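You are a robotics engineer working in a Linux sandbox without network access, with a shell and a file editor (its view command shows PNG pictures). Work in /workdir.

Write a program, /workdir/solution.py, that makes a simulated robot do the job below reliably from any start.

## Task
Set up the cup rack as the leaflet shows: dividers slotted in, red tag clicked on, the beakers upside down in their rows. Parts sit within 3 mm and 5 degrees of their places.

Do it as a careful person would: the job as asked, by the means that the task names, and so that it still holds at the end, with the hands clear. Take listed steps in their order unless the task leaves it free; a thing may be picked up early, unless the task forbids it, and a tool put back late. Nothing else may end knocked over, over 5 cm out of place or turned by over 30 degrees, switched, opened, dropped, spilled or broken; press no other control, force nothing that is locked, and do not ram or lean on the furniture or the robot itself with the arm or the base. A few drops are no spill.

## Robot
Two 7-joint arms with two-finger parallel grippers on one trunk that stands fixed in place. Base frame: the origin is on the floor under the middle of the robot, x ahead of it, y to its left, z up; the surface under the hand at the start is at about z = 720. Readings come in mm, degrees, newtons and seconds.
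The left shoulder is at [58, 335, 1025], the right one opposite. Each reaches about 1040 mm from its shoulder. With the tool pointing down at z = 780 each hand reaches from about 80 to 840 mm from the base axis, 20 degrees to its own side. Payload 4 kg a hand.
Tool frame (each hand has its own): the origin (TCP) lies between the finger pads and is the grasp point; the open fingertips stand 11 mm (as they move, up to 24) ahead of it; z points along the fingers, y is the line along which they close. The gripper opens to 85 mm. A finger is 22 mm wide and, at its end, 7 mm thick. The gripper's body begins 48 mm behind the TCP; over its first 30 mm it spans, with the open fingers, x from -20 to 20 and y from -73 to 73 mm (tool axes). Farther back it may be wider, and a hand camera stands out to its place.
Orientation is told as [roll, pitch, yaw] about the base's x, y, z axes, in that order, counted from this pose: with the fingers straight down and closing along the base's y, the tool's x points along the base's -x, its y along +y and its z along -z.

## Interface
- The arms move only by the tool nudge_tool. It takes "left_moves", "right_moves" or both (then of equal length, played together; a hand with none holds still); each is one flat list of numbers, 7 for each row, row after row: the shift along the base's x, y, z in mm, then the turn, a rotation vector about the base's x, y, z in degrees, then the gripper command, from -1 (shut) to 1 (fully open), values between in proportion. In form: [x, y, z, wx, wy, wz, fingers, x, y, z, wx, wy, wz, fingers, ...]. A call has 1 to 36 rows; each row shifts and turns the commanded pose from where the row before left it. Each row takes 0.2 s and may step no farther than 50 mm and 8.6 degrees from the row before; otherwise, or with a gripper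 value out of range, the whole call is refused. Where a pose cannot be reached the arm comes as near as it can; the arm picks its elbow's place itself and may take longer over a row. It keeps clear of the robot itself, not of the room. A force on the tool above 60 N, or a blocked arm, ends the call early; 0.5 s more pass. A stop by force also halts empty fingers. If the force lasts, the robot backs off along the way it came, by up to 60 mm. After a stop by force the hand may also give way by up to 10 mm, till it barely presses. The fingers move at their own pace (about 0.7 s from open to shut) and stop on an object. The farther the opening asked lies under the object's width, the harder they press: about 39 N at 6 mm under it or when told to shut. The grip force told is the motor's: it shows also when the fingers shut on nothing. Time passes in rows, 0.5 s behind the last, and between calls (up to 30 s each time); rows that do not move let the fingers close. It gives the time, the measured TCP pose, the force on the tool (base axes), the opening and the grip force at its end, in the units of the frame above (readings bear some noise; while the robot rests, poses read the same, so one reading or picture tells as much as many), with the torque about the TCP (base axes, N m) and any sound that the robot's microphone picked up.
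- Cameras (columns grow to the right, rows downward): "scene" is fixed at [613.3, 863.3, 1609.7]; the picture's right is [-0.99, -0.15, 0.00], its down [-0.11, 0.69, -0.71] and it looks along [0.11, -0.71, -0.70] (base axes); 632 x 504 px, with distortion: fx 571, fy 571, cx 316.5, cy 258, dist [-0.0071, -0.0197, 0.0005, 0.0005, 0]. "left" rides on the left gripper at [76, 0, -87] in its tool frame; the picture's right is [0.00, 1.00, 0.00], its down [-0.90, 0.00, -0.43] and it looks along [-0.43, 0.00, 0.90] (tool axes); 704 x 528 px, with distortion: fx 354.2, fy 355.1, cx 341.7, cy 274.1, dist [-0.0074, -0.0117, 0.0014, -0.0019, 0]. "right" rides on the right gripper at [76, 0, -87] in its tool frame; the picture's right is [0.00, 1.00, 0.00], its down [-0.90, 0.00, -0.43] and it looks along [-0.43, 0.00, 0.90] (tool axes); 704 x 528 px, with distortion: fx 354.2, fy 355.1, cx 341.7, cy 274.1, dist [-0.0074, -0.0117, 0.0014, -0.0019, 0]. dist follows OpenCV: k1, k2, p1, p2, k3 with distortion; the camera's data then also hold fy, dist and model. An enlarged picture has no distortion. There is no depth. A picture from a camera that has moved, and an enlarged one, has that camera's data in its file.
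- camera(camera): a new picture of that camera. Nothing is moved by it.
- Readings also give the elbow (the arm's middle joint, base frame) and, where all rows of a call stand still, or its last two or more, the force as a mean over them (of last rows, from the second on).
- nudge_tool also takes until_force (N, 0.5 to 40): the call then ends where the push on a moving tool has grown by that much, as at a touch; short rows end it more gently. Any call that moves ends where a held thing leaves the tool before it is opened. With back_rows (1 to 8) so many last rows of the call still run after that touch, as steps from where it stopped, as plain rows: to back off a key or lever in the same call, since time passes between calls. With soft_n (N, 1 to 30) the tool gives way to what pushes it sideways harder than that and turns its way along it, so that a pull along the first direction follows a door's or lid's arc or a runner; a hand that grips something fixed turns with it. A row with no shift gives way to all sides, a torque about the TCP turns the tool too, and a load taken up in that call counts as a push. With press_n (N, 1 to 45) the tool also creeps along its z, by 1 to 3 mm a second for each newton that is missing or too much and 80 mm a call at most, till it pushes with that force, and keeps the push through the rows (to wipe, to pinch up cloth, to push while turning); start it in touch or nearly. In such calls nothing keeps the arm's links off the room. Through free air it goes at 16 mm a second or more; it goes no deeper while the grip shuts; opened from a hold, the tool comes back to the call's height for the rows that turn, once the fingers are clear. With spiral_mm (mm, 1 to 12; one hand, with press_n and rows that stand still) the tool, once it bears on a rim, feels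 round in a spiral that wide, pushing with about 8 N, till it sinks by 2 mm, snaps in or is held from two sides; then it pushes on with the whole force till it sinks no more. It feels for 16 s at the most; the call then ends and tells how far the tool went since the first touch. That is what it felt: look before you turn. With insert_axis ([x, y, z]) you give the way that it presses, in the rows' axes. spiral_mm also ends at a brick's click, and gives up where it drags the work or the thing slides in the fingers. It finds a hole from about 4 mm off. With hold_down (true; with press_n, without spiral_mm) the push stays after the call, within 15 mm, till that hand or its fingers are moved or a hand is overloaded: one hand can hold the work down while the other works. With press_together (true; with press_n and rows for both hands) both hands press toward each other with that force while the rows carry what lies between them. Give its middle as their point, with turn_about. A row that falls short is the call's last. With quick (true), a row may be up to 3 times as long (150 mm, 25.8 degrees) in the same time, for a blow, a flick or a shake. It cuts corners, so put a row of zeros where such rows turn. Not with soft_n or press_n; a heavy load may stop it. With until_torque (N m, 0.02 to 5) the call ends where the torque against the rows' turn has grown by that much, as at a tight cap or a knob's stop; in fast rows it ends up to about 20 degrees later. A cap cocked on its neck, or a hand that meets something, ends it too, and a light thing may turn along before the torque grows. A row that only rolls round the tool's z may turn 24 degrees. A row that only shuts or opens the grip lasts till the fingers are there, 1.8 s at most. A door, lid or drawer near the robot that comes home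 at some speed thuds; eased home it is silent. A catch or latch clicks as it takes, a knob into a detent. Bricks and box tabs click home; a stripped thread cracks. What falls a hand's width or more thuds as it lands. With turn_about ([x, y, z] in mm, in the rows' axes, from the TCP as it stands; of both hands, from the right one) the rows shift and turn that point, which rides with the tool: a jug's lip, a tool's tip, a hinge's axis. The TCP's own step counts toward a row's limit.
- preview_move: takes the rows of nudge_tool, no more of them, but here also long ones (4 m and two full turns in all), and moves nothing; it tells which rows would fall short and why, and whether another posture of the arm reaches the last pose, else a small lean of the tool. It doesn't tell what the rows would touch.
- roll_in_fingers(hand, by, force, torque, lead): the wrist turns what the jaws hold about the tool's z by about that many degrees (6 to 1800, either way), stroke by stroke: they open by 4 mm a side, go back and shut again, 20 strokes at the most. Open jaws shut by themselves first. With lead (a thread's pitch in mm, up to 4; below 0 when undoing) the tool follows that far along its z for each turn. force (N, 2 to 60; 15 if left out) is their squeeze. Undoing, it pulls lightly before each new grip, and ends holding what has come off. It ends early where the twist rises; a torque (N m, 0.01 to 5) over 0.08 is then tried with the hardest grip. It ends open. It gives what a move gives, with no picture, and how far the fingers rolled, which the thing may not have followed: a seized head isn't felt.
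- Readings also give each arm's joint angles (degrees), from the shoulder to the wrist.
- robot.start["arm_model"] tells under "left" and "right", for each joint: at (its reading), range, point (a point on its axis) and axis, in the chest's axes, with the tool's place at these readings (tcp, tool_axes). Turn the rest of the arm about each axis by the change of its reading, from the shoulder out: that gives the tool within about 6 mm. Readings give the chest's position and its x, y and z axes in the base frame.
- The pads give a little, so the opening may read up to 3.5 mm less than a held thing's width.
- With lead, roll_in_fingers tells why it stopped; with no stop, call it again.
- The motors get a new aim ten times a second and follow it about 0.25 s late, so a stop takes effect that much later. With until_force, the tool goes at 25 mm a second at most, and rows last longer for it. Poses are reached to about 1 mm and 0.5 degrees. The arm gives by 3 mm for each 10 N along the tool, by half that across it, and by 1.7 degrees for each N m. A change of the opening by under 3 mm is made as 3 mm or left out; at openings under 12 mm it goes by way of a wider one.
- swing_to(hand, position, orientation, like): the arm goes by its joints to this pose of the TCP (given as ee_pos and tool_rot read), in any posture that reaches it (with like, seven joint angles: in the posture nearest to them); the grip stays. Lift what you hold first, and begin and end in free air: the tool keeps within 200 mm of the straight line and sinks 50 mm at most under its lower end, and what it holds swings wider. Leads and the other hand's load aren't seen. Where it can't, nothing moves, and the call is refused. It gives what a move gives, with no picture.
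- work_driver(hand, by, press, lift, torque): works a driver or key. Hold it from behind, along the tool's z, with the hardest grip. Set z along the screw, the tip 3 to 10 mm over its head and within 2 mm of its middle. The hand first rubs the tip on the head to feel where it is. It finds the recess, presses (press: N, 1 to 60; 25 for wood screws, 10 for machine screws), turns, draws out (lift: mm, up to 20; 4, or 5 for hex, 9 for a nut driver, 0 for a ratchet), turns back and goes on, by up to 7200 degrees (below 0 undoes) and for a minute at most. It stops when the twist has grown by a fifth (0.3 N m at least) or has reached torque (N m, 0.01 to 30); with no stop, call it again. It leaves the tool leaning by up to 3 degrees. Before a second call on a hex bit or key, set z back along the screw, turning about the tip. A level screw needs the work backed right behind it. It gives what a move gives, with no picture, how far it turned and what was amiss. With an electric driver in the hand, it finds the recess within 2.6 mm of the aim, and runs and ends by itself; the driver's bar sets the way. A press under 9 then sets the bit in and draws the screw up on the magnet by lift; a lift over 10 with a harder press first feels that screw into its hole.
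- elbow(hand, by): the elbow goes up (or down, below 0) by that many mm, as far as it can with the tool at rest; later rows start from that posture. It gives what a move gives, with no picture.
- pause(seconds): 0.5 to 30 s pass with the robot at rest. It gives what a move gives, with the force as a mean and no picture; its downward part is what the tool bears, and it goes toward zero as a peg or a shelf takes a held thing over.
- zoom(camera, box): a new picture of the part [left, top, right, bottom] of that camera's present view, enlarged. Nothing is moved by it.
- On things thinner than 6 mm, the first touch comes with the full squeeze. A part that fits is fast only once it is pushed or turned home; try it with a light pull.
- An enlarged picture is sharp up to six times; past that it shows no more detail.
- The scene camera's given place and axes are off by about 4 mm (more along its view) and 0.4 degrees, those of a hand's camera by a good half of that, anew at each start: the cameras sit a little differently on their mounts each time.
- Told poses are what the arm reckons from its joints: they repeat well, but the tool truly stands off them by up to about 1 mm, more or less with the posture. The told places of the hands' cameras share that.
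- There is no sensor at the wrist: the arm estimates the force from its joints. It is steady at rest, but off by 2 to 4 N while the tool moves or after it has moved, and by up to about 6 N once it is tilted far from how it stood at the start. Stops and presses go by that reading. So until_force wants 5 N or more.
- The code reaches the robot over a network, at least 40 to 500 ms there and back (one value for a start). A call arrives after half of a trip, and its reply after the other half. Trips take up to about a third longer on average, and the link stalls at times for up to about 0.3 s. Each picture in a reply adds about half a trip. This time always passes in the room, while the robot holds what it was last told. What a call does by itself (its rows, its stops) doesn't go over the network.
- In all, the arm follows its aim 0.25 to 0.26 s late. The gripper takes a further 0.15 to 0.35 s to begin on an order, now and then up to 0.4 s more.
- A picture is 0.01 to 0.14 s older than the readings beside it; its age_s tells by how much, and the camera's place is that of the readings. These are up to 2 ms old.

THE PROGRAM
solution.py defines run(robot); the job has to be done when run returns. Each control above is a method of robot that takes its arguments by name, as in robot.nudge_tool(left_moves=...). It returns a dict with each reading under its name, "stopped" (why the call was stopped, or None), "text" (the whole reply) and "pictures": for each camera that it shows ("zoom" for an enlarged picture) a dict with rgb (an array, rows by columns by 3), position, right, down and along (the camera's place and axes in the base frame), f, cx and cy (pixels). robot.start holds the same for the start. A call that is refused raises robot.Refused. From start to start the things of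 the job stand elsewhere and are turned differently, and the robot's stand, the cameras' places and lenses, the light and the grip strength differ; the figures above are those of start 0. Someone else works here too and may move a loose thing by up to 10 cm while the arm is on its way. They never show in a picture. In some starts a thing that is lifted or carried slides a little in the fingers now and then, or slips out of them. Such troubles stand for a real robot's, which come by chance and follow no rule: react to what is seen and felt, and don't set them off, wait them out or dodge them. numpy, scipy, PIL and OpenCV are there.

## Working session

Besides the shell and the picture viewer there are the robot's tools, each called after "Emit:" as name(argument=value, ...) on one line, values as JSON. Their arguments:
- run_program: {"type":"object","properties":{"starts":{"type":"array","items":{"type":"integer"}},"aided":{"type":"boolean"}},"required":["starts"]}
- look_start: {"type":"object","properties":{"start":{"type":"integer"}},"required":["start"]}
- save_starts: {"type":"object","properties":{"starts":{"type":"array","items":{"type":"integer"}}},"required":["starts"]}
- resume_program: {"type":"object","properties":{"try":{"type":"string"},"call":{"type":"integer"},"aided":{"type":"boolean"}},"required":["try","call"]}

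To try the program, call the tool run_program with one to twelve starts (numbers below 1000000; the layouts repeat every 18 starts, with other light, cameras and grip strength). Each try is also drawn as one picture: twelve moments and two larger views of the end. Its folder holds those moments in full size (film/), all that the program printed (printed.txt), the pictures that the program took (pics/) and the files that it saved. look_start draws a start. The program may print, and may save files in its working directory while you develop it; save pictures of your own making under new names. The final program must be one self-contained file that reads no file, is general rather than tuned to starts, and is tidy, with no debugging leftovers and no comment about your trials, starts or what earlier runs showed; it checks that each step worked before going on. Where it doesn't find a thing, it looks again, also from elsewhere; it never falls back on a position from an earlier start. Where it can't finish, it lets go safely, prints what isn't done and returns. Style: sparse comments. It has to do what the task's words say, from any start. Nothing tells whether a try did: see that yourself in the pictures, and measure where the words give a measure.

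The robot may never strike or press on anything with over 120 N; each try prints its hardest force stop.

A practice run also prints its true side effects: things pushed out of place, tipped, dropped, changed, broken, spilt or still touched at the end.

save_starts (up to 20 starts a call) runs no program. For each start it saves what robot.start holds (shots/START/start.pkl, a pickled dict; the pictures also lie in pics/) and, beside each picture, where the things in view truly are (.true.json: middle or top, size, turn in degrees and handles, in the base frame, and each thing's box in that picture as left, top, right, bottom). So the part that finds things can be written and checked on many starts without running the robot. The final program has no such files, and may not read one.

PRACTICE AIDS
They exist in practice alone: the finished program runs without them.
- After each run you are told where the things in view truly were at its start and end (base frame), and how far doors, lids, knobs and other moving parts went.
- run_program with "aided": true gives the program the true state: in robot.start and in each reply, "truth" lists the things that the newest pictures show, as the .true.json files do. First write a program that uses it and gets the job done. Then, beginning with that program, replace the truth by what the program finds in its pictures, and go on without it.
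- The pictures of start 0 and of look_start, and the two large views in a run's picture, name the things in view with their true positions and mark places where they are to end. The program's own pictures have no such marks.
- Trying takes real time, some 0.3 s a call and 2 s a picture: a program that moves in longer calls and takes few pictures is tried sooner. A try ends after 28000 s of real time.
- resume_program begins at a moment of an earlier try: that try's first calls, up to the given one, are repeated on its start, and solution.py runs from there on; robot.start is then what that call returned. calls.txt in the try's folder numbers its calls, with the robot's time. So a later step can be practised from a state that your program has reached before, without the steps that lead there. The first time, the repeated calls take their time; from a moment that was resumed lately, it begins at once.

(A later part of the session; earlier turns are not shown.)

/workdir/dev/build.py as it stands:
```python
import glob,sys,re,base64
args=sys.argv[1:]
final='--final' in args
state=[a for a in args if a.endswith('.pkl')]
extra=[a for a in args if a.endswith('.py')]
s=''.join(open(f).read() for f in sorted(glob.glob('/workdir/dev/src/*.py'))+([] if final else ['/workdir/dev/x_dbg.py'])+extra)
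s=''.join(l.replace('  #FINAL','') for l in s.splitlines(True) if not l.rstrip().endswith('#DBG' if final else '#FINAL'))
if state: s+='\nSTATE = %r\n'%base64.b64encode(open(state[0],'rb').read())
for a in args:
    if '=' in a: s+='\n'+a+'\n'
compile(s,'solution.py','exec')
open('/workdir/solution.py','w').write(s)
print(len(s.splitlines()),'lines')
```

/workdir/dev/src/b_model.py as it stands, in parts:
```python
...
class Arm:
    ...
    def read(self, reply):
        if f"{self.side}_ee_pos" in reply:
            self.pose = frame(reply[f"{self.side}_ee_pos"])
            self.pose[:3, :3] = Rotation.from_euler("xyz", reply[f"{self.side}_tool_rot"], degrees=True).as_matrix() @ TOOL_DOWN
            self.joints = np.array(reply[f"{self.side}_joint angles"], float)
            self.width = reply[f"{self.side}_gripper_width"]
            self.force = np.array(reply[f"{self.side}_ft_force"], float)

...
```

```bash
cd /workdir && grep -n -i "snap\|pop\|tag\|height\|TROUBLE" runs/061_start439/log.txt | cut -c1-260; grep -n "height" -A22 runs/061_start439/log.txt | cut -c1-200 | head -60
```

```text
3:  study tag [520.04, -258.89, 730.85] ypr [-4.08, -19.96, -83.82] votes [1.12] [16.8] eye [ 582.6 -259.3  980.1]
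5:  study tag [518.79, -258.56, 724.7] ypr [-0.62, 0.29, -90.03] votes [1.09] [16.4] eye [398.  -45.  973.6]
7:found tag [519.02, -259.16, 726.0] ypr [89.49, -0.0, 90.0]  mouth 179.48814466088763
15:take tag right cost 17.1 [519.02, -259.16, 726.0] ypr [89.49, -0.0, 90.0] -> [522.47, -259.12, 726.27] ypr [89.47, -0.0, 90.0] share 1.00 hold [0.0, 24.0, 0.0] ypr [180.0, 0.0, -90.0] 30.0
29:  study tag [516.99, -257.8, 731.37] ypr [-15.72, 9.04, 73.48] votes [1.22] [18.2] eye [ 574.8 -224.6  979. ]
31:  study tag [516.43, -258.56, 726.54] ypr [165.44, -3.07, -90.59] votes [1.16] [17.3] eye [ 516.8 -503.4  973.7]
33:found tag [516.19, -257.29, 726.0] ypr [164.64, -0.0, 90.0]  mouth -105.363360295084
41:take tag left cost 12.1 [516.19, -257.29, 726.0] ypr [164.64, -0.0, 90.0] -> [520.04, -262.36, 726.21] ypr [164.67, -0.0, 90.0] share 0.99 hold [-0.0, 19.35, 18.31] ypr [90.0, 40.0, 180.0] 30
57:  height 1.748772097742858
79:  height 1.1663567497760141
90:  #67 375.7 move left 3 rows to [ 412.1 -409.1  750.5] off [ 4.1 -7.9 33.8] 3.00 w 30.1 F [-2.6  6.  33.8] q [ 87.  69.  36.  66. 146. -11.  -9.]   heard: snap
97:seated red tag [0.13, 0.01, 1.52] ypr [0.49, -0.06, -0.3] share 0.99
57:  height 1.748772097742858
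58-  #38 337.9 move left 2 rows to [ 415.3 -416.3  781.8] off [ 1.3 -0.3  6.7] 0.43 w 30.1 F [-2.2  3.9  8.7] q [ 85.  69.  37.  60. 149. -22. -11.]   
59-  #39 339.0 move left 3 rows to [ 415.1 -415.9  778.8] off [ 1.5 -0.8  9.6] 0.43 w 30.1 F [-2.9  5.2 10.8] q [ 85.  69.  37.  60. 149. -22. -11.]   
60-  #40 340.2 move left 3 rows to [ 414.8 -415.2  775.8] off [ 1.7 -1.4 12.5] 0.81 w 30.1 F [-2.7  4.3 13.1] q [ 85.  69.  36.  61. 149. -21. -11.]   
61-  #41 341.4 move left 3 rows to [ 414.5 -414.8  772.8] off [ 2.1 -1.9 15.4] 0.90 w 30.1 F [-3.6  6.3 16.2] q [ 86.  69.  36.  61. 149. -21. -11.]   
62-  #42 342.5 move left 3 rows to [ 414.1 -414.   769.8] off [ 2.5 -2.6 18.3] 1.20 w 30.1 F [-3.2  5.3 18.6] q [ 86.  69.  36.  61. 149. -20. -11.]   
63-  #43 343.7 move left 3 rows to [ 413.8 -413.4  766.8] off [ 2.8 -3.3 20.9] 1.58 w 30.1 F [-3.1  5.1 20.6] q [ 86.  69.  36.  62. 149. -19. -11.]   
64-  #44 344.9 move left 3 rows to [ 413.4 -412.8  763.8] off [ 3.2 -4.  23.8] 1.78 w 30.1 F [-3.9  6.8 23.7] q [ 86.  69.  36.  62. 149. -19. -11.]   
65-  #45 346.1 move left 3 rows to [ 413.  -411.9  760.8] off [ 3.6 -4.9 26.6] 2.08 w 30.1 F [-3.5  5.8 25.8] q [ 86.  69.  36.  62. 148. -18. -10.]   
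66-  #46 347.2 move left 3 rows to [ 412.6 -411.2  757.8] off [ 4.1 -5.8 29.4] 2.38 w 30.1 F [-4.5  7.6 29. ] q [ 86.  69.  36.  62. 148. -18. -10.]   
67-  #47 348.4 move left 3 rows to [ 412.1 -410.2  754.8] off [ 4.5 -6.6 32.1] 2.80 w 30.1 F [-3.   6.1 30.5] q [ 86.  69.  36.  63. 148. -17. -10.]   
68-  #48 349.6 move left 3 rows to [ 411.8 -409.5  751.8] off [ 4.8 -7.5 35. ] 2.99 w 30.1 F [-3.5  7.6 33.1] q [ 86.  69.  36.  63. 148. -17. -10.]   
69-  #49 351.2 move left 3 rows to [ 411.4 -408.5  748.8] off [ 5.5 -8.5 38.1] 3.30 w 30.1 F [-2.2  0.8  2.6] q [ 86.  69.  36.  64. 147. -16. -10.]  stopped in row 3 (left hand): the arm was blocked;
70-  #50 352.2 move left 2 rows to [ 416.9 -417.   786.9] off [ 0.3 -0.8  1.2] 0.35 w 30.1 F [-0.4 -1.1  2.1] q [ 86.  69.  38.  60. 148. -22. -10.]   
71-  #51 354.3 move left 7 rows to [ 416.9 -417.   847. ] off [-0.1 -0.8 -0.8] 0.19 w 30.1 F [-0.2 -0.5  0.4] q [ 86.  65.  40.  59. 148. -28. -10.]   
72-  side view (array([ 398.6, -567.1,  937.8]), np.float64(8.9)) now True 8.5
73-  rack [583.32, -443.27, 718.68] ypr [-135.4, -0.19, -0.24] share 0.78
74-  rack [583.15, -445.72, 714.56] ypr [-135.73, 0.1, 0.36] share 0.86
75-  held [0.06, 0.36, 0.31] ypr [-0.18, 0.17, 3.05] share 0.95 views 2
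76-  #54 360.5 move left 3 rows to [ 415.5 -417.1  810.5] off [-0.1 -1.  -1. ] 0.14 w 30.1 F [ 0.4 -0.4  1.1] q [ 88.  67.  39.  63. 146. -20.  -9.]   
77-  #55 361.3 move left 1 rows to [ 415.6 -416.4  810.5] off [ 0.3 -0.8 -0.4] 0.22 w 30.1 F [ 0.8 -0.5  1.2] q [ 88.  67.  39.  63. 146. -19.  -9.]   
78-  #56 363.1 move left 6 rows to [ 415.6 -416.4  783.5] off [ 0.6 -0.5  3.2] 0.31 w 30.1 F [0.1 0.2 5.4] q [ 87.  69.  37.  63. 148. -17. -10.] {'until_force': 8}  
79:  height 1.1663567497760141
80-  #57 364.0 move left 2 rows to [ 415.6 -416.4  780.5] off [ 0.6 -0.6  6.1] 0.44 w 30.1 F [-0.8  2.4  8.7] q [ 87.  69.  37.  63. 147. -16. -10.]   
81-  #58 365.2 move left 3 rows to [ 415.5 -416.1  777.5] off [ 0.7 -0.9  9.1] 0.53 w 30.1 F [-1.7  4.3 12.1] q [ 87.  69.  37.  64. 147. -16. -10.]   
82-  #59 366.4 move left 3 rows to [ 415.2 -415.5  774.5] off [ 1.  -1.4 12. ] 0.75 w 30.1 F [-2.6  4.9 14.9] q [ 87.  69.  37.  64. 147. -16. -10.]   
83-  #60 367.5 move left 3 rows to [ 414.8 -414.8  771.5] off [ 1.3 -2.2 14.8] 1.07 w 30.1 F [-2.3  5.4 17.5] q [ 87.  69.  37.  64. 147. -15. -10.]   
84-  #61 368.7 move left 3 rows to [ 414.5 -414.   768.5] off [ 1.6 -2.9 17.7] 1.27 w 30.1 F [-2.6  5.4 20.2] q [ 87.  69.  37.  64. 147. -15. -10.]   
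85-  #62 369.9 move left 3 rows to [ 414.1 -413.2  765.5] off [ 2.  -3.8 20.5] 1.68 w 30.1 F [-2.2  5.  22.5] q [ 87.  69.  37.  65. 147. -14. -10.]   
86-  #63 371.0 move left 3 rows to [ 413.7 -412.5  762.5] off [ 2.6 -4.7 23.4] 1.77 w 30.1 F [-3.   6.3 24.7] q [ 87.  69.  37.  65. 147. -14. -10.]   
87-  #64 372.2 move left 3 rows to [ 413.2 -411.6  759.5] off [ 3.  -5.6 26.2] 2.18 w 30.1 F [-2.5  5.6 26.9] q [ 87.  69.  37.  65. 147. -13. -10.]   
88-  #65 373.4 move left 3 rows to [ 412.9 -410.8  756.5] off [ 3.3 -6.3 29. ] 2.50 w 30.1 F [-2.5  5.5 29.6] q [ 87.  69.  36.  66. 146. -12. -10.]   
89-  #66 374.6 move left 3 rows to [ 412.5 -410.   753.5] off [ 3.6 -7.3 31.8] 2.88 w 30.1 F [-2.   6.1 32. ] q [ 87.  69.  36.  66. 146. -12.  -9.]   
90-  #67 375.7 move left 3 rows to [ 412.1 -409.1  750.5] off [ 4.1 -7.9 33.8] 3.00 w 30.1 F [-2.6  6.  33.8] q [ 87.  69.  36.  66. 146. -11.  -9.]   heard: snap
91-  #68 377.7 move left 7 rows to [ 416.2 -417.   784.3] off [ 0.7 -0.7  0.5] 0.59 w 30.1 F [-0.5 -1.3  3.5] q [ 87.  69.  37.  63. 146. -16.  -9.]   
92-  #69 378.9 move left 1 rows to [ 416.2 -417.   784.3] off [ 1.   0.2 -1.2] 0.30 w 39.0 F [ 0.1 -0.6  0.9] q [ 87.  69.  38.  63. 146. -17.  -9.]   
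93-  #70 380.0 move left 3 rows to [ 416.  -417.   814.3] off [ 0.9  0.4 -1.1] 0.38 w 39.0 F [ 0.1 -0.2  1.1] q [ 87.  67.  39.  63. 146. -20.  -9.]   
94-  #71 380.8 move left 1 rows to [ 416.  -417.   846.7] off [ 0.6  0.3 -1.7] 0.38 w 39.0 F [ 0.  -0.7  0. ] q [ 88.  64.  40.  62. 149. -23. -10.]   
95-  rack [584.24, -444.73, 719.01] ypr [-135.35, -0.21, -0.07] share 0.76
96-  rack [583.33, -446.61, 715.12] ypr [-135.48, 0.04, 0.23] share 0.97
97-seated red tag [0.13, 0.01, 1.52] ypr [0.49, -0.06, -0.3] share 0.99
98-CHECKPOINT 73
99-  #74 389.4 move right 12 rows to [ 384.7 -582.8  846.9] off [ 0.8 -2.9 -1.2] 0.32 w 58.2 F [ 0.   1.8 -0.5] q [-53.  28. -10. 116. -10.  31.  68.]   
100-take brown right cost 7.0 [389.11, -581.66, 766.21] ypr [-0.0, 0.0, 0.0] -> [388.33, -582.81, 764.27] ypr [-0.0, 0.0, 0.0] share 0.99 hold [-4.37, -1.17, 31.56] ypr [15.0, -12.0, 180.0] 47.5
101-  #76 390.3 move right 1 rows to [ 384.  -584.   825.8] off [ 0.1 -2.  -2.2] 0.30 w 57.9 F [-2.7  2.8 -1. ] q [-54.  30. -10. 117. -11.  28.  69.]   
```

View /workdir/runs/061_start439/film.png

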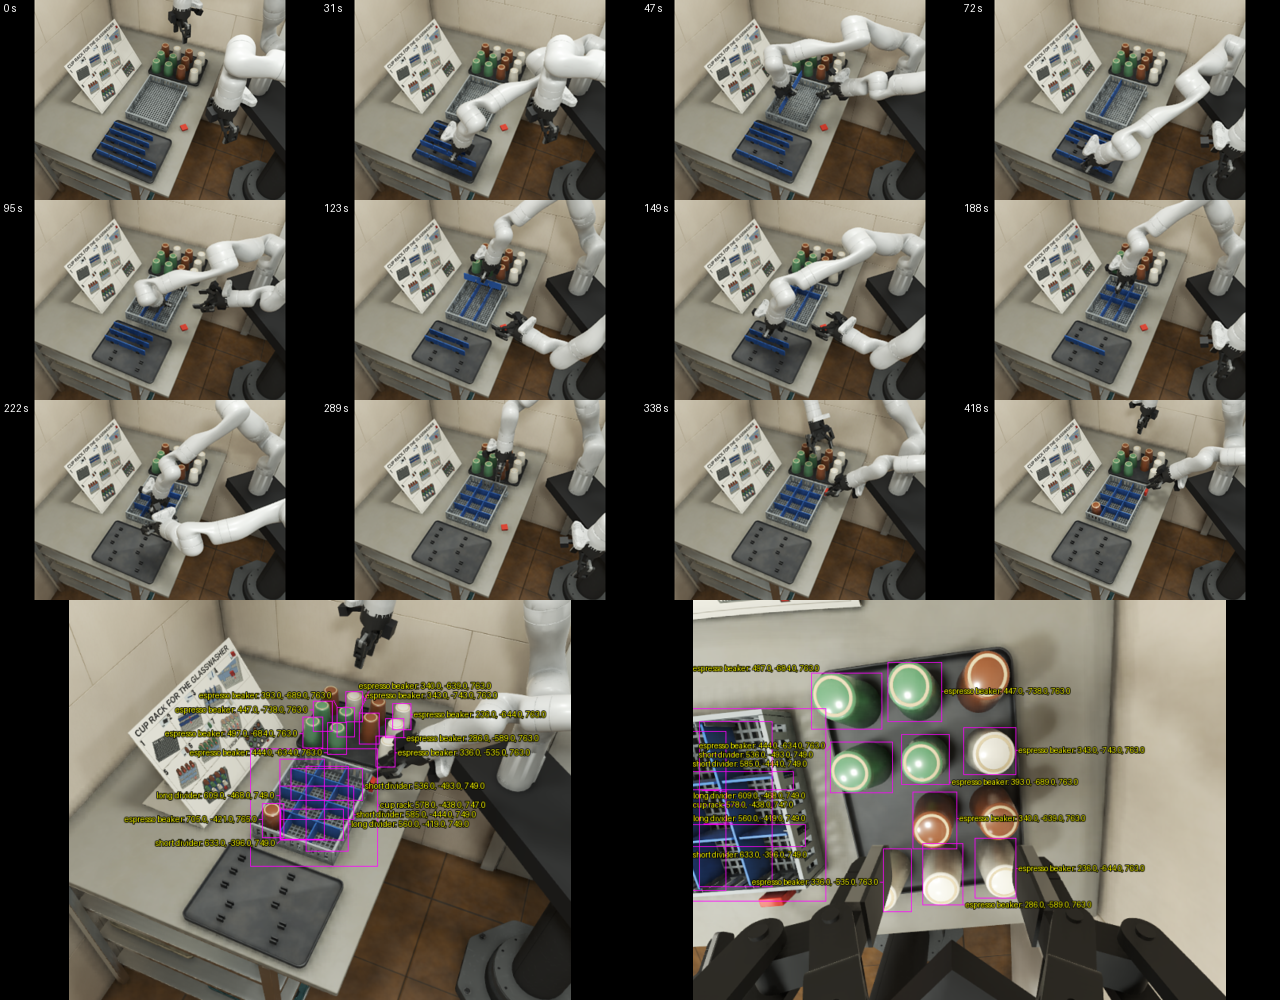

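```bash
cd /workdir && grep -h -B1 "heard: snap" runs/0[3-6]*/log.txt 2>/dev/null | grep -v "^--" | python3 -c "
import sys,re
L=sys.stdin.read().splitlines()
out=[]
for a,b in zip(L[::2],L[1::2]):
    g=lambda l,k: [float(x) for x in re.search(k+r' \[(.*?)\]',l).group(1).split()]
    try: out.append((max(g(a,'F')[2],g(b,'F')[2]),g(b,'off')[2],g(b,'F')[2],b.split()[3]))
    except Exception as e: pass
out.sort()
print(len(out)); print(' '.join(f'{o[0]:.0f}/{o[1]:.0f}' for o in out))
"; grep -l "blocked" runs/*/log.txt | head -30; grep -h "blocked" runs/*/log.txt | cut -c1-260 | tail -20
```

```text
44
17/20 20/10 20/11 21/14 21/15 21/13 21/20 22/10 22/25 22/22 22/22 23/14 23/17 23/10 24/13 24/17 24/17 24/16 24/16 24/20 25/16 25/22 25/13 25/13 25/19 25/13 26/14 26/25 28/16 28/22 29/21 29/22 29/20 29/18 30/0 30/24 30/20 30/16 32/18 32/24 33/24 33/29 34/24 34/34
runs/019_start15/log.txt
runs/019_start7/log.txt
runs/020_start17/log.txt
runs/025_start0/log.txt
runs/061_start439/log.txt
  #136 238.8 move right 18 rows to [ 387.9 -586.7  901.9] off [ -5.2 -17.6  24.4] 40.74 w 85.0 F [-0.3 -1.4 -1.6] q [-90.  38. -35. 100. -22.  60. 105.]  stopped in row 15 (right hand): the arm was blocked (upper arm on something outside); the commanded pose i
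TROUBLE red tag: the right hand did not arrive (stopped in row 15 (right hand): the arm was blocked (upper arm on something outside); the commanded pose is now the measured one)
  #154 281.0 move right 12 rows to [ 386.8 -587.4  904. ] off [11.   8.6 12.3] 4.81 w 85.0 F [-1.1 -2.9  0.1] q [-79.  50. -32.  84. -16.  81. 128.]  stopped in row 12 (right hand): the arm was blocked (upper arm on something outside); the commanded pose is no
TROUBLE red tag: the right hand did not arrive (stopped in row 12 (right hand): the arm was blocked (upper arm on something outside); the commanded pose is now the measured one)
  #172 324.0 move right 13 rows to [ 337.4 -573.2  902.1] off [4.2 2.  8. ] 1.78 w 85.0 F [ 0.  -1.8 -1.5] q [-79.  49. -30.  86. -11.  85. 138.]  stopped in row 13 (right hand): the arm was blocked (upper arm on something outside); the commanded pose is now t
TROUBLE red tag: the right hand did not arrive (stopped in row 13 (right hand): the arm was blocked (upper arm on something outside); the commanded pose is now the measured one)
  #192 371.9 move right 12 rows to [ 388.9 -584.6  901.7] off [7.6 5.8 3.8] 4.27 w 85.0 F [-1.7 -1.3 -0.3] q [-80.  52. -33.  84. -16.  80. 129.]  stopped in row 12 (right hand): the arm was blocked; the commanded pose is now the measured one 
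TROUBLE red tag: the right hand did not arrive (stopped in row 12 (right hand): the arm was blocked; the commanded pose is now the measured one)
  #210 418.2 move right 12 rows to [ 388.7 -584.5  901.4] off [3.7 2.3 6.3] 1.15 w 85.0 F [-1.  -0.4  0.3] q [-77.  53. -30.  81. -16.  84. 132.]  stopped in row 12 (right hand): the arm was blocked; the commanded pose is now the measured one 
TROUBLE red tag: the right hand did not arrive (stopped in row 12 (right hand): the arm was blocked; the commanded pose is now the measured one)
  #70 145.5 move right 9 rows to [ 652.4 -329.8  877.1] off [-19.8 -12.2   9.2] 6.12 w 85.3 F [-0.4 -1.  -1.6] q [-50.  46. -46. 112. -61.   6. 115.]  stopped in row 9 (right hand): the arm was blocked (upper arm on something outside); the commanded pose is no
TROUBLE right short divider: the right hand did not arrive (stopped in row 9 (right hand): the arm was blocked (upper arm on something outside); the commanded pose is now the measured one)
  #93 198.7 move right 2 rows to [ 648.2 -330.2  876.9] off [ 2.  17.3 10.7] 2.73 w 85.3 F [1.4 1.3 0. ] q [-48.  49. -46. 109. -72.  10. 133.]  stopped in row 2 (right hand): the arm was blocked (upper arm on something outside); the commanded pose is now the 
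TROUBLE right short divider: the right hand did not arrive (stopped in row 2 (right hand): the arm was blocked (upper arm on something outside); the commanded pose is now the measured one)
  #116 244.8 move right 4 rows to [ 649.1 -328.2  875.1] off [ 2.7 13.9 11.3] 2.52 w 85.3 F [1.4 0.4 0.9] q [-48.  49. -47. 109. -70.   9. 131.]  stopped in row 2 (right hand): the arm was blocked (upper arm on something outside); the commanded pose is now the
TROUBLE right short divider: the right hand did not arrive (stopped in row 2 (right hand): the arm was blocked (upper arm on something outside); the commanded pose is now the measured one)
  #139 303.7 move right 11 rows to [ 647.5 -329.6  876.7] off [-3.1 -3.1  0.4] 2.10 w 85.3 F [ 1.4 -0.3 -1.1] q [-48.  48. -43. 110. -69.  11. 127.]  stopped in row 11 (right hand): the arm was blocked (upper arm on something outside); the commanded pose is no
TROUBLE right short divider: the right hand did not arrive (stopped in row 11 (right hand): the arm was blocked (upper arm on something outside); the commanded pose is now the measured one)
  #357 806.5 move right 2 rows to [ 668.  -131.7  984.7] off [-8.9 32.5  1.1] 1.95 w 75.6 F [0.6 2.  2. ] q [-11.  64.  -9.  62. -69.  90. -55.]  stopped in row 2 (right hand): the arm was blocked (upper arm on something outside); the commanded pose is now the
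  #49 351.2 move left 3 rows to [ 411.4 -408.5  748.8] off [ 5.5 -8.5 38.1] 3.30 w 30.1 F [-2.2  0.8  2.6] q [ 86.  69.  36.  64. 147. -16. -10.]  stopped in row 3 (left hand): the arm was blocked; the commanded pose is now the measured one 
```

```bash
cd /workdir && grep -h "press_n" runs/*/log.txt | grep -v "'press_n': 12\|'press_n': 7" | cut -c1-330 | head -30; ls runs | head -80 | tr '\n' ' '
```

```text
  #110 185.3 move left 1 rows to [ 587.7 -117.   792.5] off [ -1.2   3.  -14.7] 2.71 w 30.0 F [-1.6 -0.4  2. ] q [  50.   66.  -17.   91.  113.   64. -149.] {'press_n': 25, 'spiral_mm': 3, 'insert_axis': [0, 0, -1]} stopped in row 1 (left hand): it sank and bears again, or is held from two sides; the commanded pose is now the me
  #103 177.8 move left 1 rows to [ 588.1 -116.8  792.5] off [ -2.6  -0.7 -13.3] 1.50 w 30.0 F [ 1.  -0.5  1.8] q [  49.   65.  -18.   88.  106.   62. -141.] {'press_n': 10, 'spiral_mm': 3, 'insert_axis': [0, 0, -1]} stopped in row 1 (left hand): it sank and bears again, or is held from two sides; the commanded pose is now the me
001_start0 003_start5 004_start8 005_start8 006_start8 007_start8 008_start12 009_start0 009_start13 009_start7 010_start0 010_start1 010_start12 010_start13 010_start15 010_start16 010_start3 010_start4 010_start5 010_start6 010_start7 011_start10 011_start11 011_start12 011_start14 011_start17 011_start2 011_start4 011_start8 011_start9 012_start5 013_start5 014_start5 015_start5 016_start0 016_start1 016_start3 016_start5 017_start0 018_start0 018_start1 018_start3 018_start5 019_start10 019_start11 019_start13 019_start15 019_start2 019_start4 019_start6 019_start7 020_start12 020_start13 020_start14 020_start15 020_start16 020_start17 020_start18 020_start19 020_start22 020_start25 020_start8 020_start9 021_start27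 021_start32 022_start20 022_start21 022_start27 022_start31 022_start32 022_start33 023_start21 024_start0 024_start1 024_start2 024_start3 024_start4 024_start5 024_start6 024_start7 
```

```bash
cd /workdir && sed -n 148,156p runs/061_start439/calls.txt | cut -c1-150; sed -n 50,57p runs/061_start439/log.txt | cut -c1-200; cat > solution.py <<'EOF'
import numpy as np
def run(robot):
    def say(r):
        print(r["left_ee_pos"], r["left_tool_rot"], r["left_ft_force"], r["stopped"], [l for l in r["text"].splitlines() if not l.startswith(("left_", "right_", "chest"))])
    say(robot.start)
    g = 2*24/85-1
    for n in (30, 38, 44):
        r = robot.nudge_tool(left_moves=[0,0,0,0,0,0,-1]*6, press_n=n, insert_axis=[0,0,-1])
        say(r)
EOF
```

```text
148 331.1 s zoom
149 334.3 s nudge_tool
150 335.1 s nudge_tool
151 336.9 s nudge_tool
152 337.9 s nudge_tool
153 339.0 s nudge_tool
154 340.2 s nudge_tool
155 341.4 s nudge_tool
156 342.5 s nudge_tool
  #32 329.1 move right 33 rows to [ 399.3 -563.   937.7] off [-0.2 -1.9 -0.8] 0.44 w 85.1 F [-1.7  0.9 -2.5] q [-68.  46. -36.  78.  -0.  88. 133.]   
  rack [583.26, -442.89, 718.57] ypr [-135.57, -0.2, -0.23] share 0.80
  rack [582.78, -445.55, 715.22] ypr [-135.77, 0.08, 0.33] share 0.86
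  held [0.87, 0.28, 0.24] ypr [-0.29, 0.53, 0.59] share 0.94 views 2
  #35 334.3 move left 3 rows to [ 416.1 -416.5  811.8] off [ 1.  -0.4 -0.5] 0.28 w 30.1 F [ 0.1 -0.2  0.9] q [ 85.  67.  37.  60. 150. -24. -12.]   
  #36 335.1 move left 1 rows to [ 415.3 -416.3  811.8] off [ 1.6 -0.7 -0.1] 0.21 w 30.1 F [ 0.1 -0.3  0.9] q [ 85.  67.  37.  59. 150. -25. -12.]   
  #37 336.9 move left 6 rows to [ 415.3 -416.3  784.8] off [ 1.3 -0.3  3.7] 0.36 w 30.1 F [-0.9  1.1  5.1] q [ 85.  69.  37.  60. 149. -22. -11.] {'until_force': 8}  
  height 1.748772097742858
```

```bash
cd /workdir && grep -n "def holds" -A32 dev/src/h_grasp.py | head -70; grep -n "squeeze" dev/src/*.py | head
```

```text
31:def holds(kind):
32-    """The holds with which a part can be put into its seat."""
33-    if kind in ROWS:
34-        # The fingertips stay above the dividers, or above the rack's rim.
35-        choices = grid(range(0, 360, 15), (12, 22, 32), (29, 25.5))
36-        choices[:, 2] -= 11 * np.sin(np.radians(choices[:, 1]))
37-        return [Hold(pinch((37 - depth) * Z, towards, tilt, 47.5), 47.5, tilt / 30 + (27 - depth) / 2.5) for towards, tilt, depth in choices]
38-    if kind in DIVIDERS:
39-        choices = grid((1, -1), (15, 25, 35, 45, 53), (0, PITCH / 2, PITCH) if kind == "long" else (0, PITCH), (22, 14, 9))
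40-        # The fingertips stay above the clips on the tray.
41-        choices[:, 3] = np.minimum(choices[:, 3], 25 - 11 * np.sin(np.radians(choices[:, 1])))
42-        return [Hold(pinch((-end * offset, 0, 21 - depth), 90 - 90 * end, tilt, 3), 3, tilt / 25 + offset ** 2 / 2000 + (22 - depth) / 5)
43-                for end, tilt, offset, depth in choices]
44-    found = []
45-    for side, tilt in grid((1, -1), (28, 35, 42, 50)):
46-        tip = (0, 11 * np.cos(np.radians(tilt)) - 7, 11 * np.sin(np.radians(tilt)) - 4.5)
47-        found.append(Hold(frame(turn=-90 * X) @ pinch(tip, 90 * side, side * tilt, 30), 30, abs(tilt - 42) / 10, 9))
48-    return found
49-
50-
51-def passing_holds(kind):
52-    """Holds for a hand that only keeps a part while the other takes it anew, the most useful sort first."""
53-    if kind in DIVIDERS:
54-        return [[replace(hold, pose=FLIP @ hold.pose) for hold in holds(kind)], holds(kind)]
55-
56-    def sides(*levels):
57-        return [Hold(frame(level * Z, towards * Z) @ frame(turn=90 * Y) @ pinch(-12 * Z, 0, 0, 52), 52 - 2 * TAPER * level, 0.0)
58-                for level, towards in grid(levels, range(0, 360, 15))]
59-
60-    # The hands can't well point straight at each other.
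61-    bottoms = [Hold(pinch(17 * Z, towards, 32, 47.5), 47.5, 0.0) for towards in range(0, 360, 15)]
62-    mouths = [Hold(FLIP @ pinch(20 * Z, towards, 32, 56), 56, 0.0) for towards in range(0, 360, 15)]
63-    return [mouths, sides(-12, -2), bottoms, sides(19)]
dev/src/h_grasp.py:22:    def squeeze(self):
dev/src/i_job.py:45:        self.move(arm, [grasp], opening=hold.squeeze)
```

Emit:
resume_program(try="061_start439", call=151, aided=true)

```text
start 439: the program ran to its end; ended at 344 s after 3 calls; force stops 0; side effects: rack basket is still touched; rack tag is still touched; picture: runs/062_start439/film.png
truly, at the start (base frame, mm): 
truly, at the end (base frame, mm): 
[416.4, -416.7, 788.2] [0.0, -40.5, -44.8] [-0.9, 1.1, 5.1] None ['clock: 336.9', "left joints allow a turn about the tool's z of: [200.0, -180.0]"]
[416.8, -417.3, 787.2] [-0.2, -42.0, -44.6] [-9.3, 17.5, 29.2] None ['clock: 339.4', "left joints allow a turn about the tool's z of: [200.0, -180.0]"]
[419.2, -419.4, 778.8] [-0.5, -42.6, -44.3] [-5.4, 12.5, 32.2] None ['clock: 341.2', "left joints allow a turn about the tool's z of: [200.0, -180.0]", 'heard: snap']
[419.0, -419.2, 778.0] [-0.7, -43.3, -44.2] [-2.9, 2.4, 3.7] stopped in row 6 (left hand): the arm was blocked (hand on something outside); the commanded pose is now the measured one ['clock: 343.5', "left joints allow a turn about the tool's z of: [200.0, -180.0]", 'stops so far: 1', 'stopped in row 6 (left hand): the arm was blocked (hand on something outside); the commanded pose is now the measured one']
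```

```bash
cd /workdir && cat > /tmp/x_snap.py <<'EOF'

_begin = begin
def begin(robot):
    job = _begin(robot); job.snapped = True
    return job
EOF
grep -n "TROUBLE\|CHECKPOINT" runs/060_start439/log.txt | head -14; python3 dev/build.py /tmp/x_snap.py runs/060_start439/trouble_234.pkl 'UNTIL="brown beaker 1"' 'PATIENCE=3'
```

```text
12:CHECKPOINT 8
40:CHECKPOINT 29
69:CHECKPOINT 51
96:CHECKPOINT 71
124:CHECKPOINT 92
153:CHECKPOINT 114
245:TROUBLE red tag: the rack is no longer where it was
246:CHECKPOINT 182
249:TROUBLE red tag: the left hand did not arrive (stopped in row 9 (left hand): the held thing left the tool; the commanded pose is now the measured one)
250:CHECKPOINT 184
326:TROUBLE red tag: the left hand did not arrive (stopped in row 7 (left hand): the force on the tool changed by as much as was asked; the commanded pose now lies on the row's line, as far along as the tool got)
327:CHECKPOINT 234
386:TROUBLE red tag: the rack is no longer where it was
387:CHECKPOINT 275
2621 lines
```

Emit:
resume_program(try="060_start439", call=234, aided=true)

```text
start 439: the program ran to its end; ended at 809 s after 99 calls; force stops 0; side effects: none; picture: runs/063_start439/film.png
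truly, at the start (base frame, mm): 
truly, at the end (base frame, mm): cup rack middle [585.0, -391.0, 747.0], turned -135.0 degrees; long divider middle [566.0, -373.0, 749.0], turned 45.0 degrees; long divider middle [615.0, -421.0, 749.0], turned 45.0 degrees; short divider middle [639.0, -349.0, 749.0], turned 135.0 degrees; short divider middle [590.0, -397.0, 749.0], turned 136.0 degrees; short divider middle [543.0, -446.0, 749.0], turned 135.0 degrees; espresso beaker middle [286.0, -589.0, 763.0], turned -43.0 degrees; espresso beaker middle [336.0, -535.0, 763.0], turned -43.0 degrees; espresso beaker middle [343.0, -743.0, 763.0], turned -43.0 degrees; espresso beaker middle [236.0, -644.0, 763.0], turned -43.0 degrees; espresso beaker middle [447.0, -738.0, 763.0], turned -43.0 degrees; espresso beaker middle [497.0, -684.0, 763.0], turned -43.0 degrees; espresso beaker middle [393.0, -689.0, 763.0], turned -43.0 degrees; espresso beaker middle [444.0, -634.0, 763.0], turned -43.0 degrees; espresso beaker middle [340.0, -639.0, 763.0], turned -43.0 degrees; espresso beaker middle [390.0, -585.0, 763.0], turned -43.0 degrees
not done: brown beaker 2, brown beaker 3, brown beaker 4, green beaker 1, green beaker 2, green beaker 3, green beaker 4, white beaker 1, white beaker 2, white beaker 3, white beaker 4
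```

```bash
cd /workdir && grep -v "^  #" runs/063_start439/log.txt | cut -c1-200 | head -60
```

```text
CHECKPOINT 0
  rack [587.99, -393.68, 718.7] ypr [-135.04, -0.09, -0.31] share 0.87
  study tag [533.4, -257.66, 733.09] ypr [-9.11, -26.65, 78.03] votes [1.07] [16.1] eye [ 582.2 -229.5  981.9]
  study tag [532.22, -258.47, 724.98] ypr [75.65, 0.36, -87.57] votes [1.08] [16.3] eye [ 318.8 -381.3  975.1]
     [532.55, -258.43, 723.34] ypr [-13.87, 0.39, -90.03] ['1.00 3.4', '1.00 -2.5', '1.00 -2.6', '1.00 -3.1']
found tag [532.55, -258.43, 726.0] ypr [166.13, -0.0, 90.0]  mouth -103.86804985875024
  study tag [533.76, -258.96, 732.01] ypr [-16.12, 12.65, 86.69] votes [1.17] [17.5] eye [ 596.6 -262.6  982.4]
  study tag [532.49, -258.83, 726.74] ypr [76.54, 1.72, -88.96] votes [1.16] [17.5] eye [ 319.1 -383.7  976.2]
     [533.13, -258.43, 725.77] ypr [-13.99, 0.13, -90.56] ['0.95 2.4', '0.95 -1.9', '0.96 -2.4', '0.94 -2.5']
found tag [533.13, -258.43, 726.0] ypr [166.01, -0.0, 90.0]  mouth -103.98963747023441
effort inf
efforts [[17.1 17.7  inf  inf  inf  inf  inf  inf  inf  inf  inf 11.6]
 [ 9.9 17.1 17.7  inf  inf  inf  inf  inf  inf  inf  9.3 10.8]
 [17.6 18.  18.8  inf  inf  inf  inf  inf  inf  inf 10.2 12.3]
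 [17.5 18.5  inf  inf  inf  inf  inf  inf  inf  inf 10.8 13.3]]
take tag left cost 20.5 [533.13, -258.43, 726.0] ypr [166.01, -0.0, 90.0] -> [531.83, -258.92, 725.8] ypr [166.11, -0.0, 90.0] share 1.00 hold [18.8, 23.62, 0.0] ypr [-15.0, 0.0, 90.0] 30.0
  gripped at 656.4
  study tag [545.83, -224.13, 729.1] ypr [165.48, -4.1, -85.31] votes [1.2] [18.] eye [ 475.  -105.4  983.2]
  study tag [544.49, -222.77, 731.99] ypr [76.49, 1.54, 84.07] votes [1.19] [17.8] eye [ 686.7 -221.8  973.4]
     [543.93, -224.39, 725.31] ypr [165.96, 2.26, 93.88] ['1.00 1.3', '1.00 -2.5', '1.00 -2.8', '1.00 -2.9']
found tag [543.93, -224.39, 726.0] ypr [165.88, 0.0, 90.0]  mouth -104.12104790637983
effort 10.839666581251212
efforts [[12.  16.4 13.1  inf  inf  inf  inf  inf  inf  inf 10.9 10.7]
 [12.  16.4 13.1  inf  inf  inf  inf  inf  inf  inf 10.8 10.6]
 [15.5 16.2 13.   inf  inf  inf  inf  inf  inf  inf 11.7 10. ]
 [16.1 16.8  inf  inf  inf  inf  inf  inf  inf  inf 12.3 10.8]]
take tag left cost 10.8 [543.93, -224.39, 726.0] ypr [165.88, 0.0, 90.0] -> [546.73, -226.38, 726.29] ypr [165.25, 0.0, 90.0] share 0.99 hold [-0.0, 20.7, 14.88] ypr [90.0, 48.0, 180.0] 30
  gripped at 702.9
  side view (array([ 337.6, -484.6,  942.1]), np.float64(9.5)) now False 5.5
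  rack [590.81, -397.29, 718.08] ypr [-135.08, -0.29, -0.15] share 0.73
  rack [587.88, -397.26, 715.66] ypr [-134.87, 0.07, -0.08] share 0.89
  held [1.22, -0.16, 0.64] ypr [0.05, 0.27, 0.66] share 0.83 views 2
  height 2.4853738167556685
  rack [591.08, -398.56, 719.6] ypr [-134.88, -0.29, 0.02] share 0.70
  rack [587.48, -397.93, 715.89] ypr [-134.71, -0.1, -0.14] share 0.98
seated red tag [0.14, -0.13, 1.45] ypr [-0.61, -0.23, 0.44] share 1.00
CHECKPOINT 63
take brown right cost 3.8 [395.26, -789.3, 762.96] ypr [0.0, -0.0, 0.0] -> [396.94, -788.73, 763.89] ypr [-0.0, -0.0, 0.0] share 0.99 hold [-3.2, 3.2, 31.56] ypr [-45.0, -12.0, 180.0] 47.5
  gripped at 759.0
  rack [588.05, -394.02, 722.63] ypr [-134.8, 0.24, 0.11] share 0.90
  held [2.69, 1.17, 0.29] ypr [-0.0, 0.0, -0.0] share 1.00 views 1
  rack [588.86, -394.39, 722.17] ypr [-134.77, 0.21, 0.14] share 0.82
seated brown beaker 1 [1.65, 0.88, -0.39] ypr [0.0, 0.0, 0.0] share 0.97
take brown right cost 2.4 [710.0, -371.33, 767.32] ypr [-134.77, 0.21, 0.14] -> [709.68, -371.31, 766.69] ypr [-134.77, 0.21, 0.14] share 0.96 hold [3.2, -3.2, 31.56] ypr [135.0, -12.0, 180.0] 47.5
  gripped at 784.0
  rack [589.18, -394.57, 721.62] ypr [-134.74, 0.14, 0.14] share 0.93
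  held [-2.0, -0.89, -0.5] ypr [0.0, -0.0, 0.0] share 0.98 views 1
  rack [588.88, -394.48, 722.23] ypr [-134.76, 0.2, 0.18] share 0.85
seated brown beaker 1 [0.06, 0.39, -0.5] ypr [0.0, 0.0, 0.0] share 0.97
  swung left [ -8.  14. -32. 120.  13.  38. -12.] [ -8.  14. -32. 120.  13.  38. -12.] ['clock: 804.1']
```

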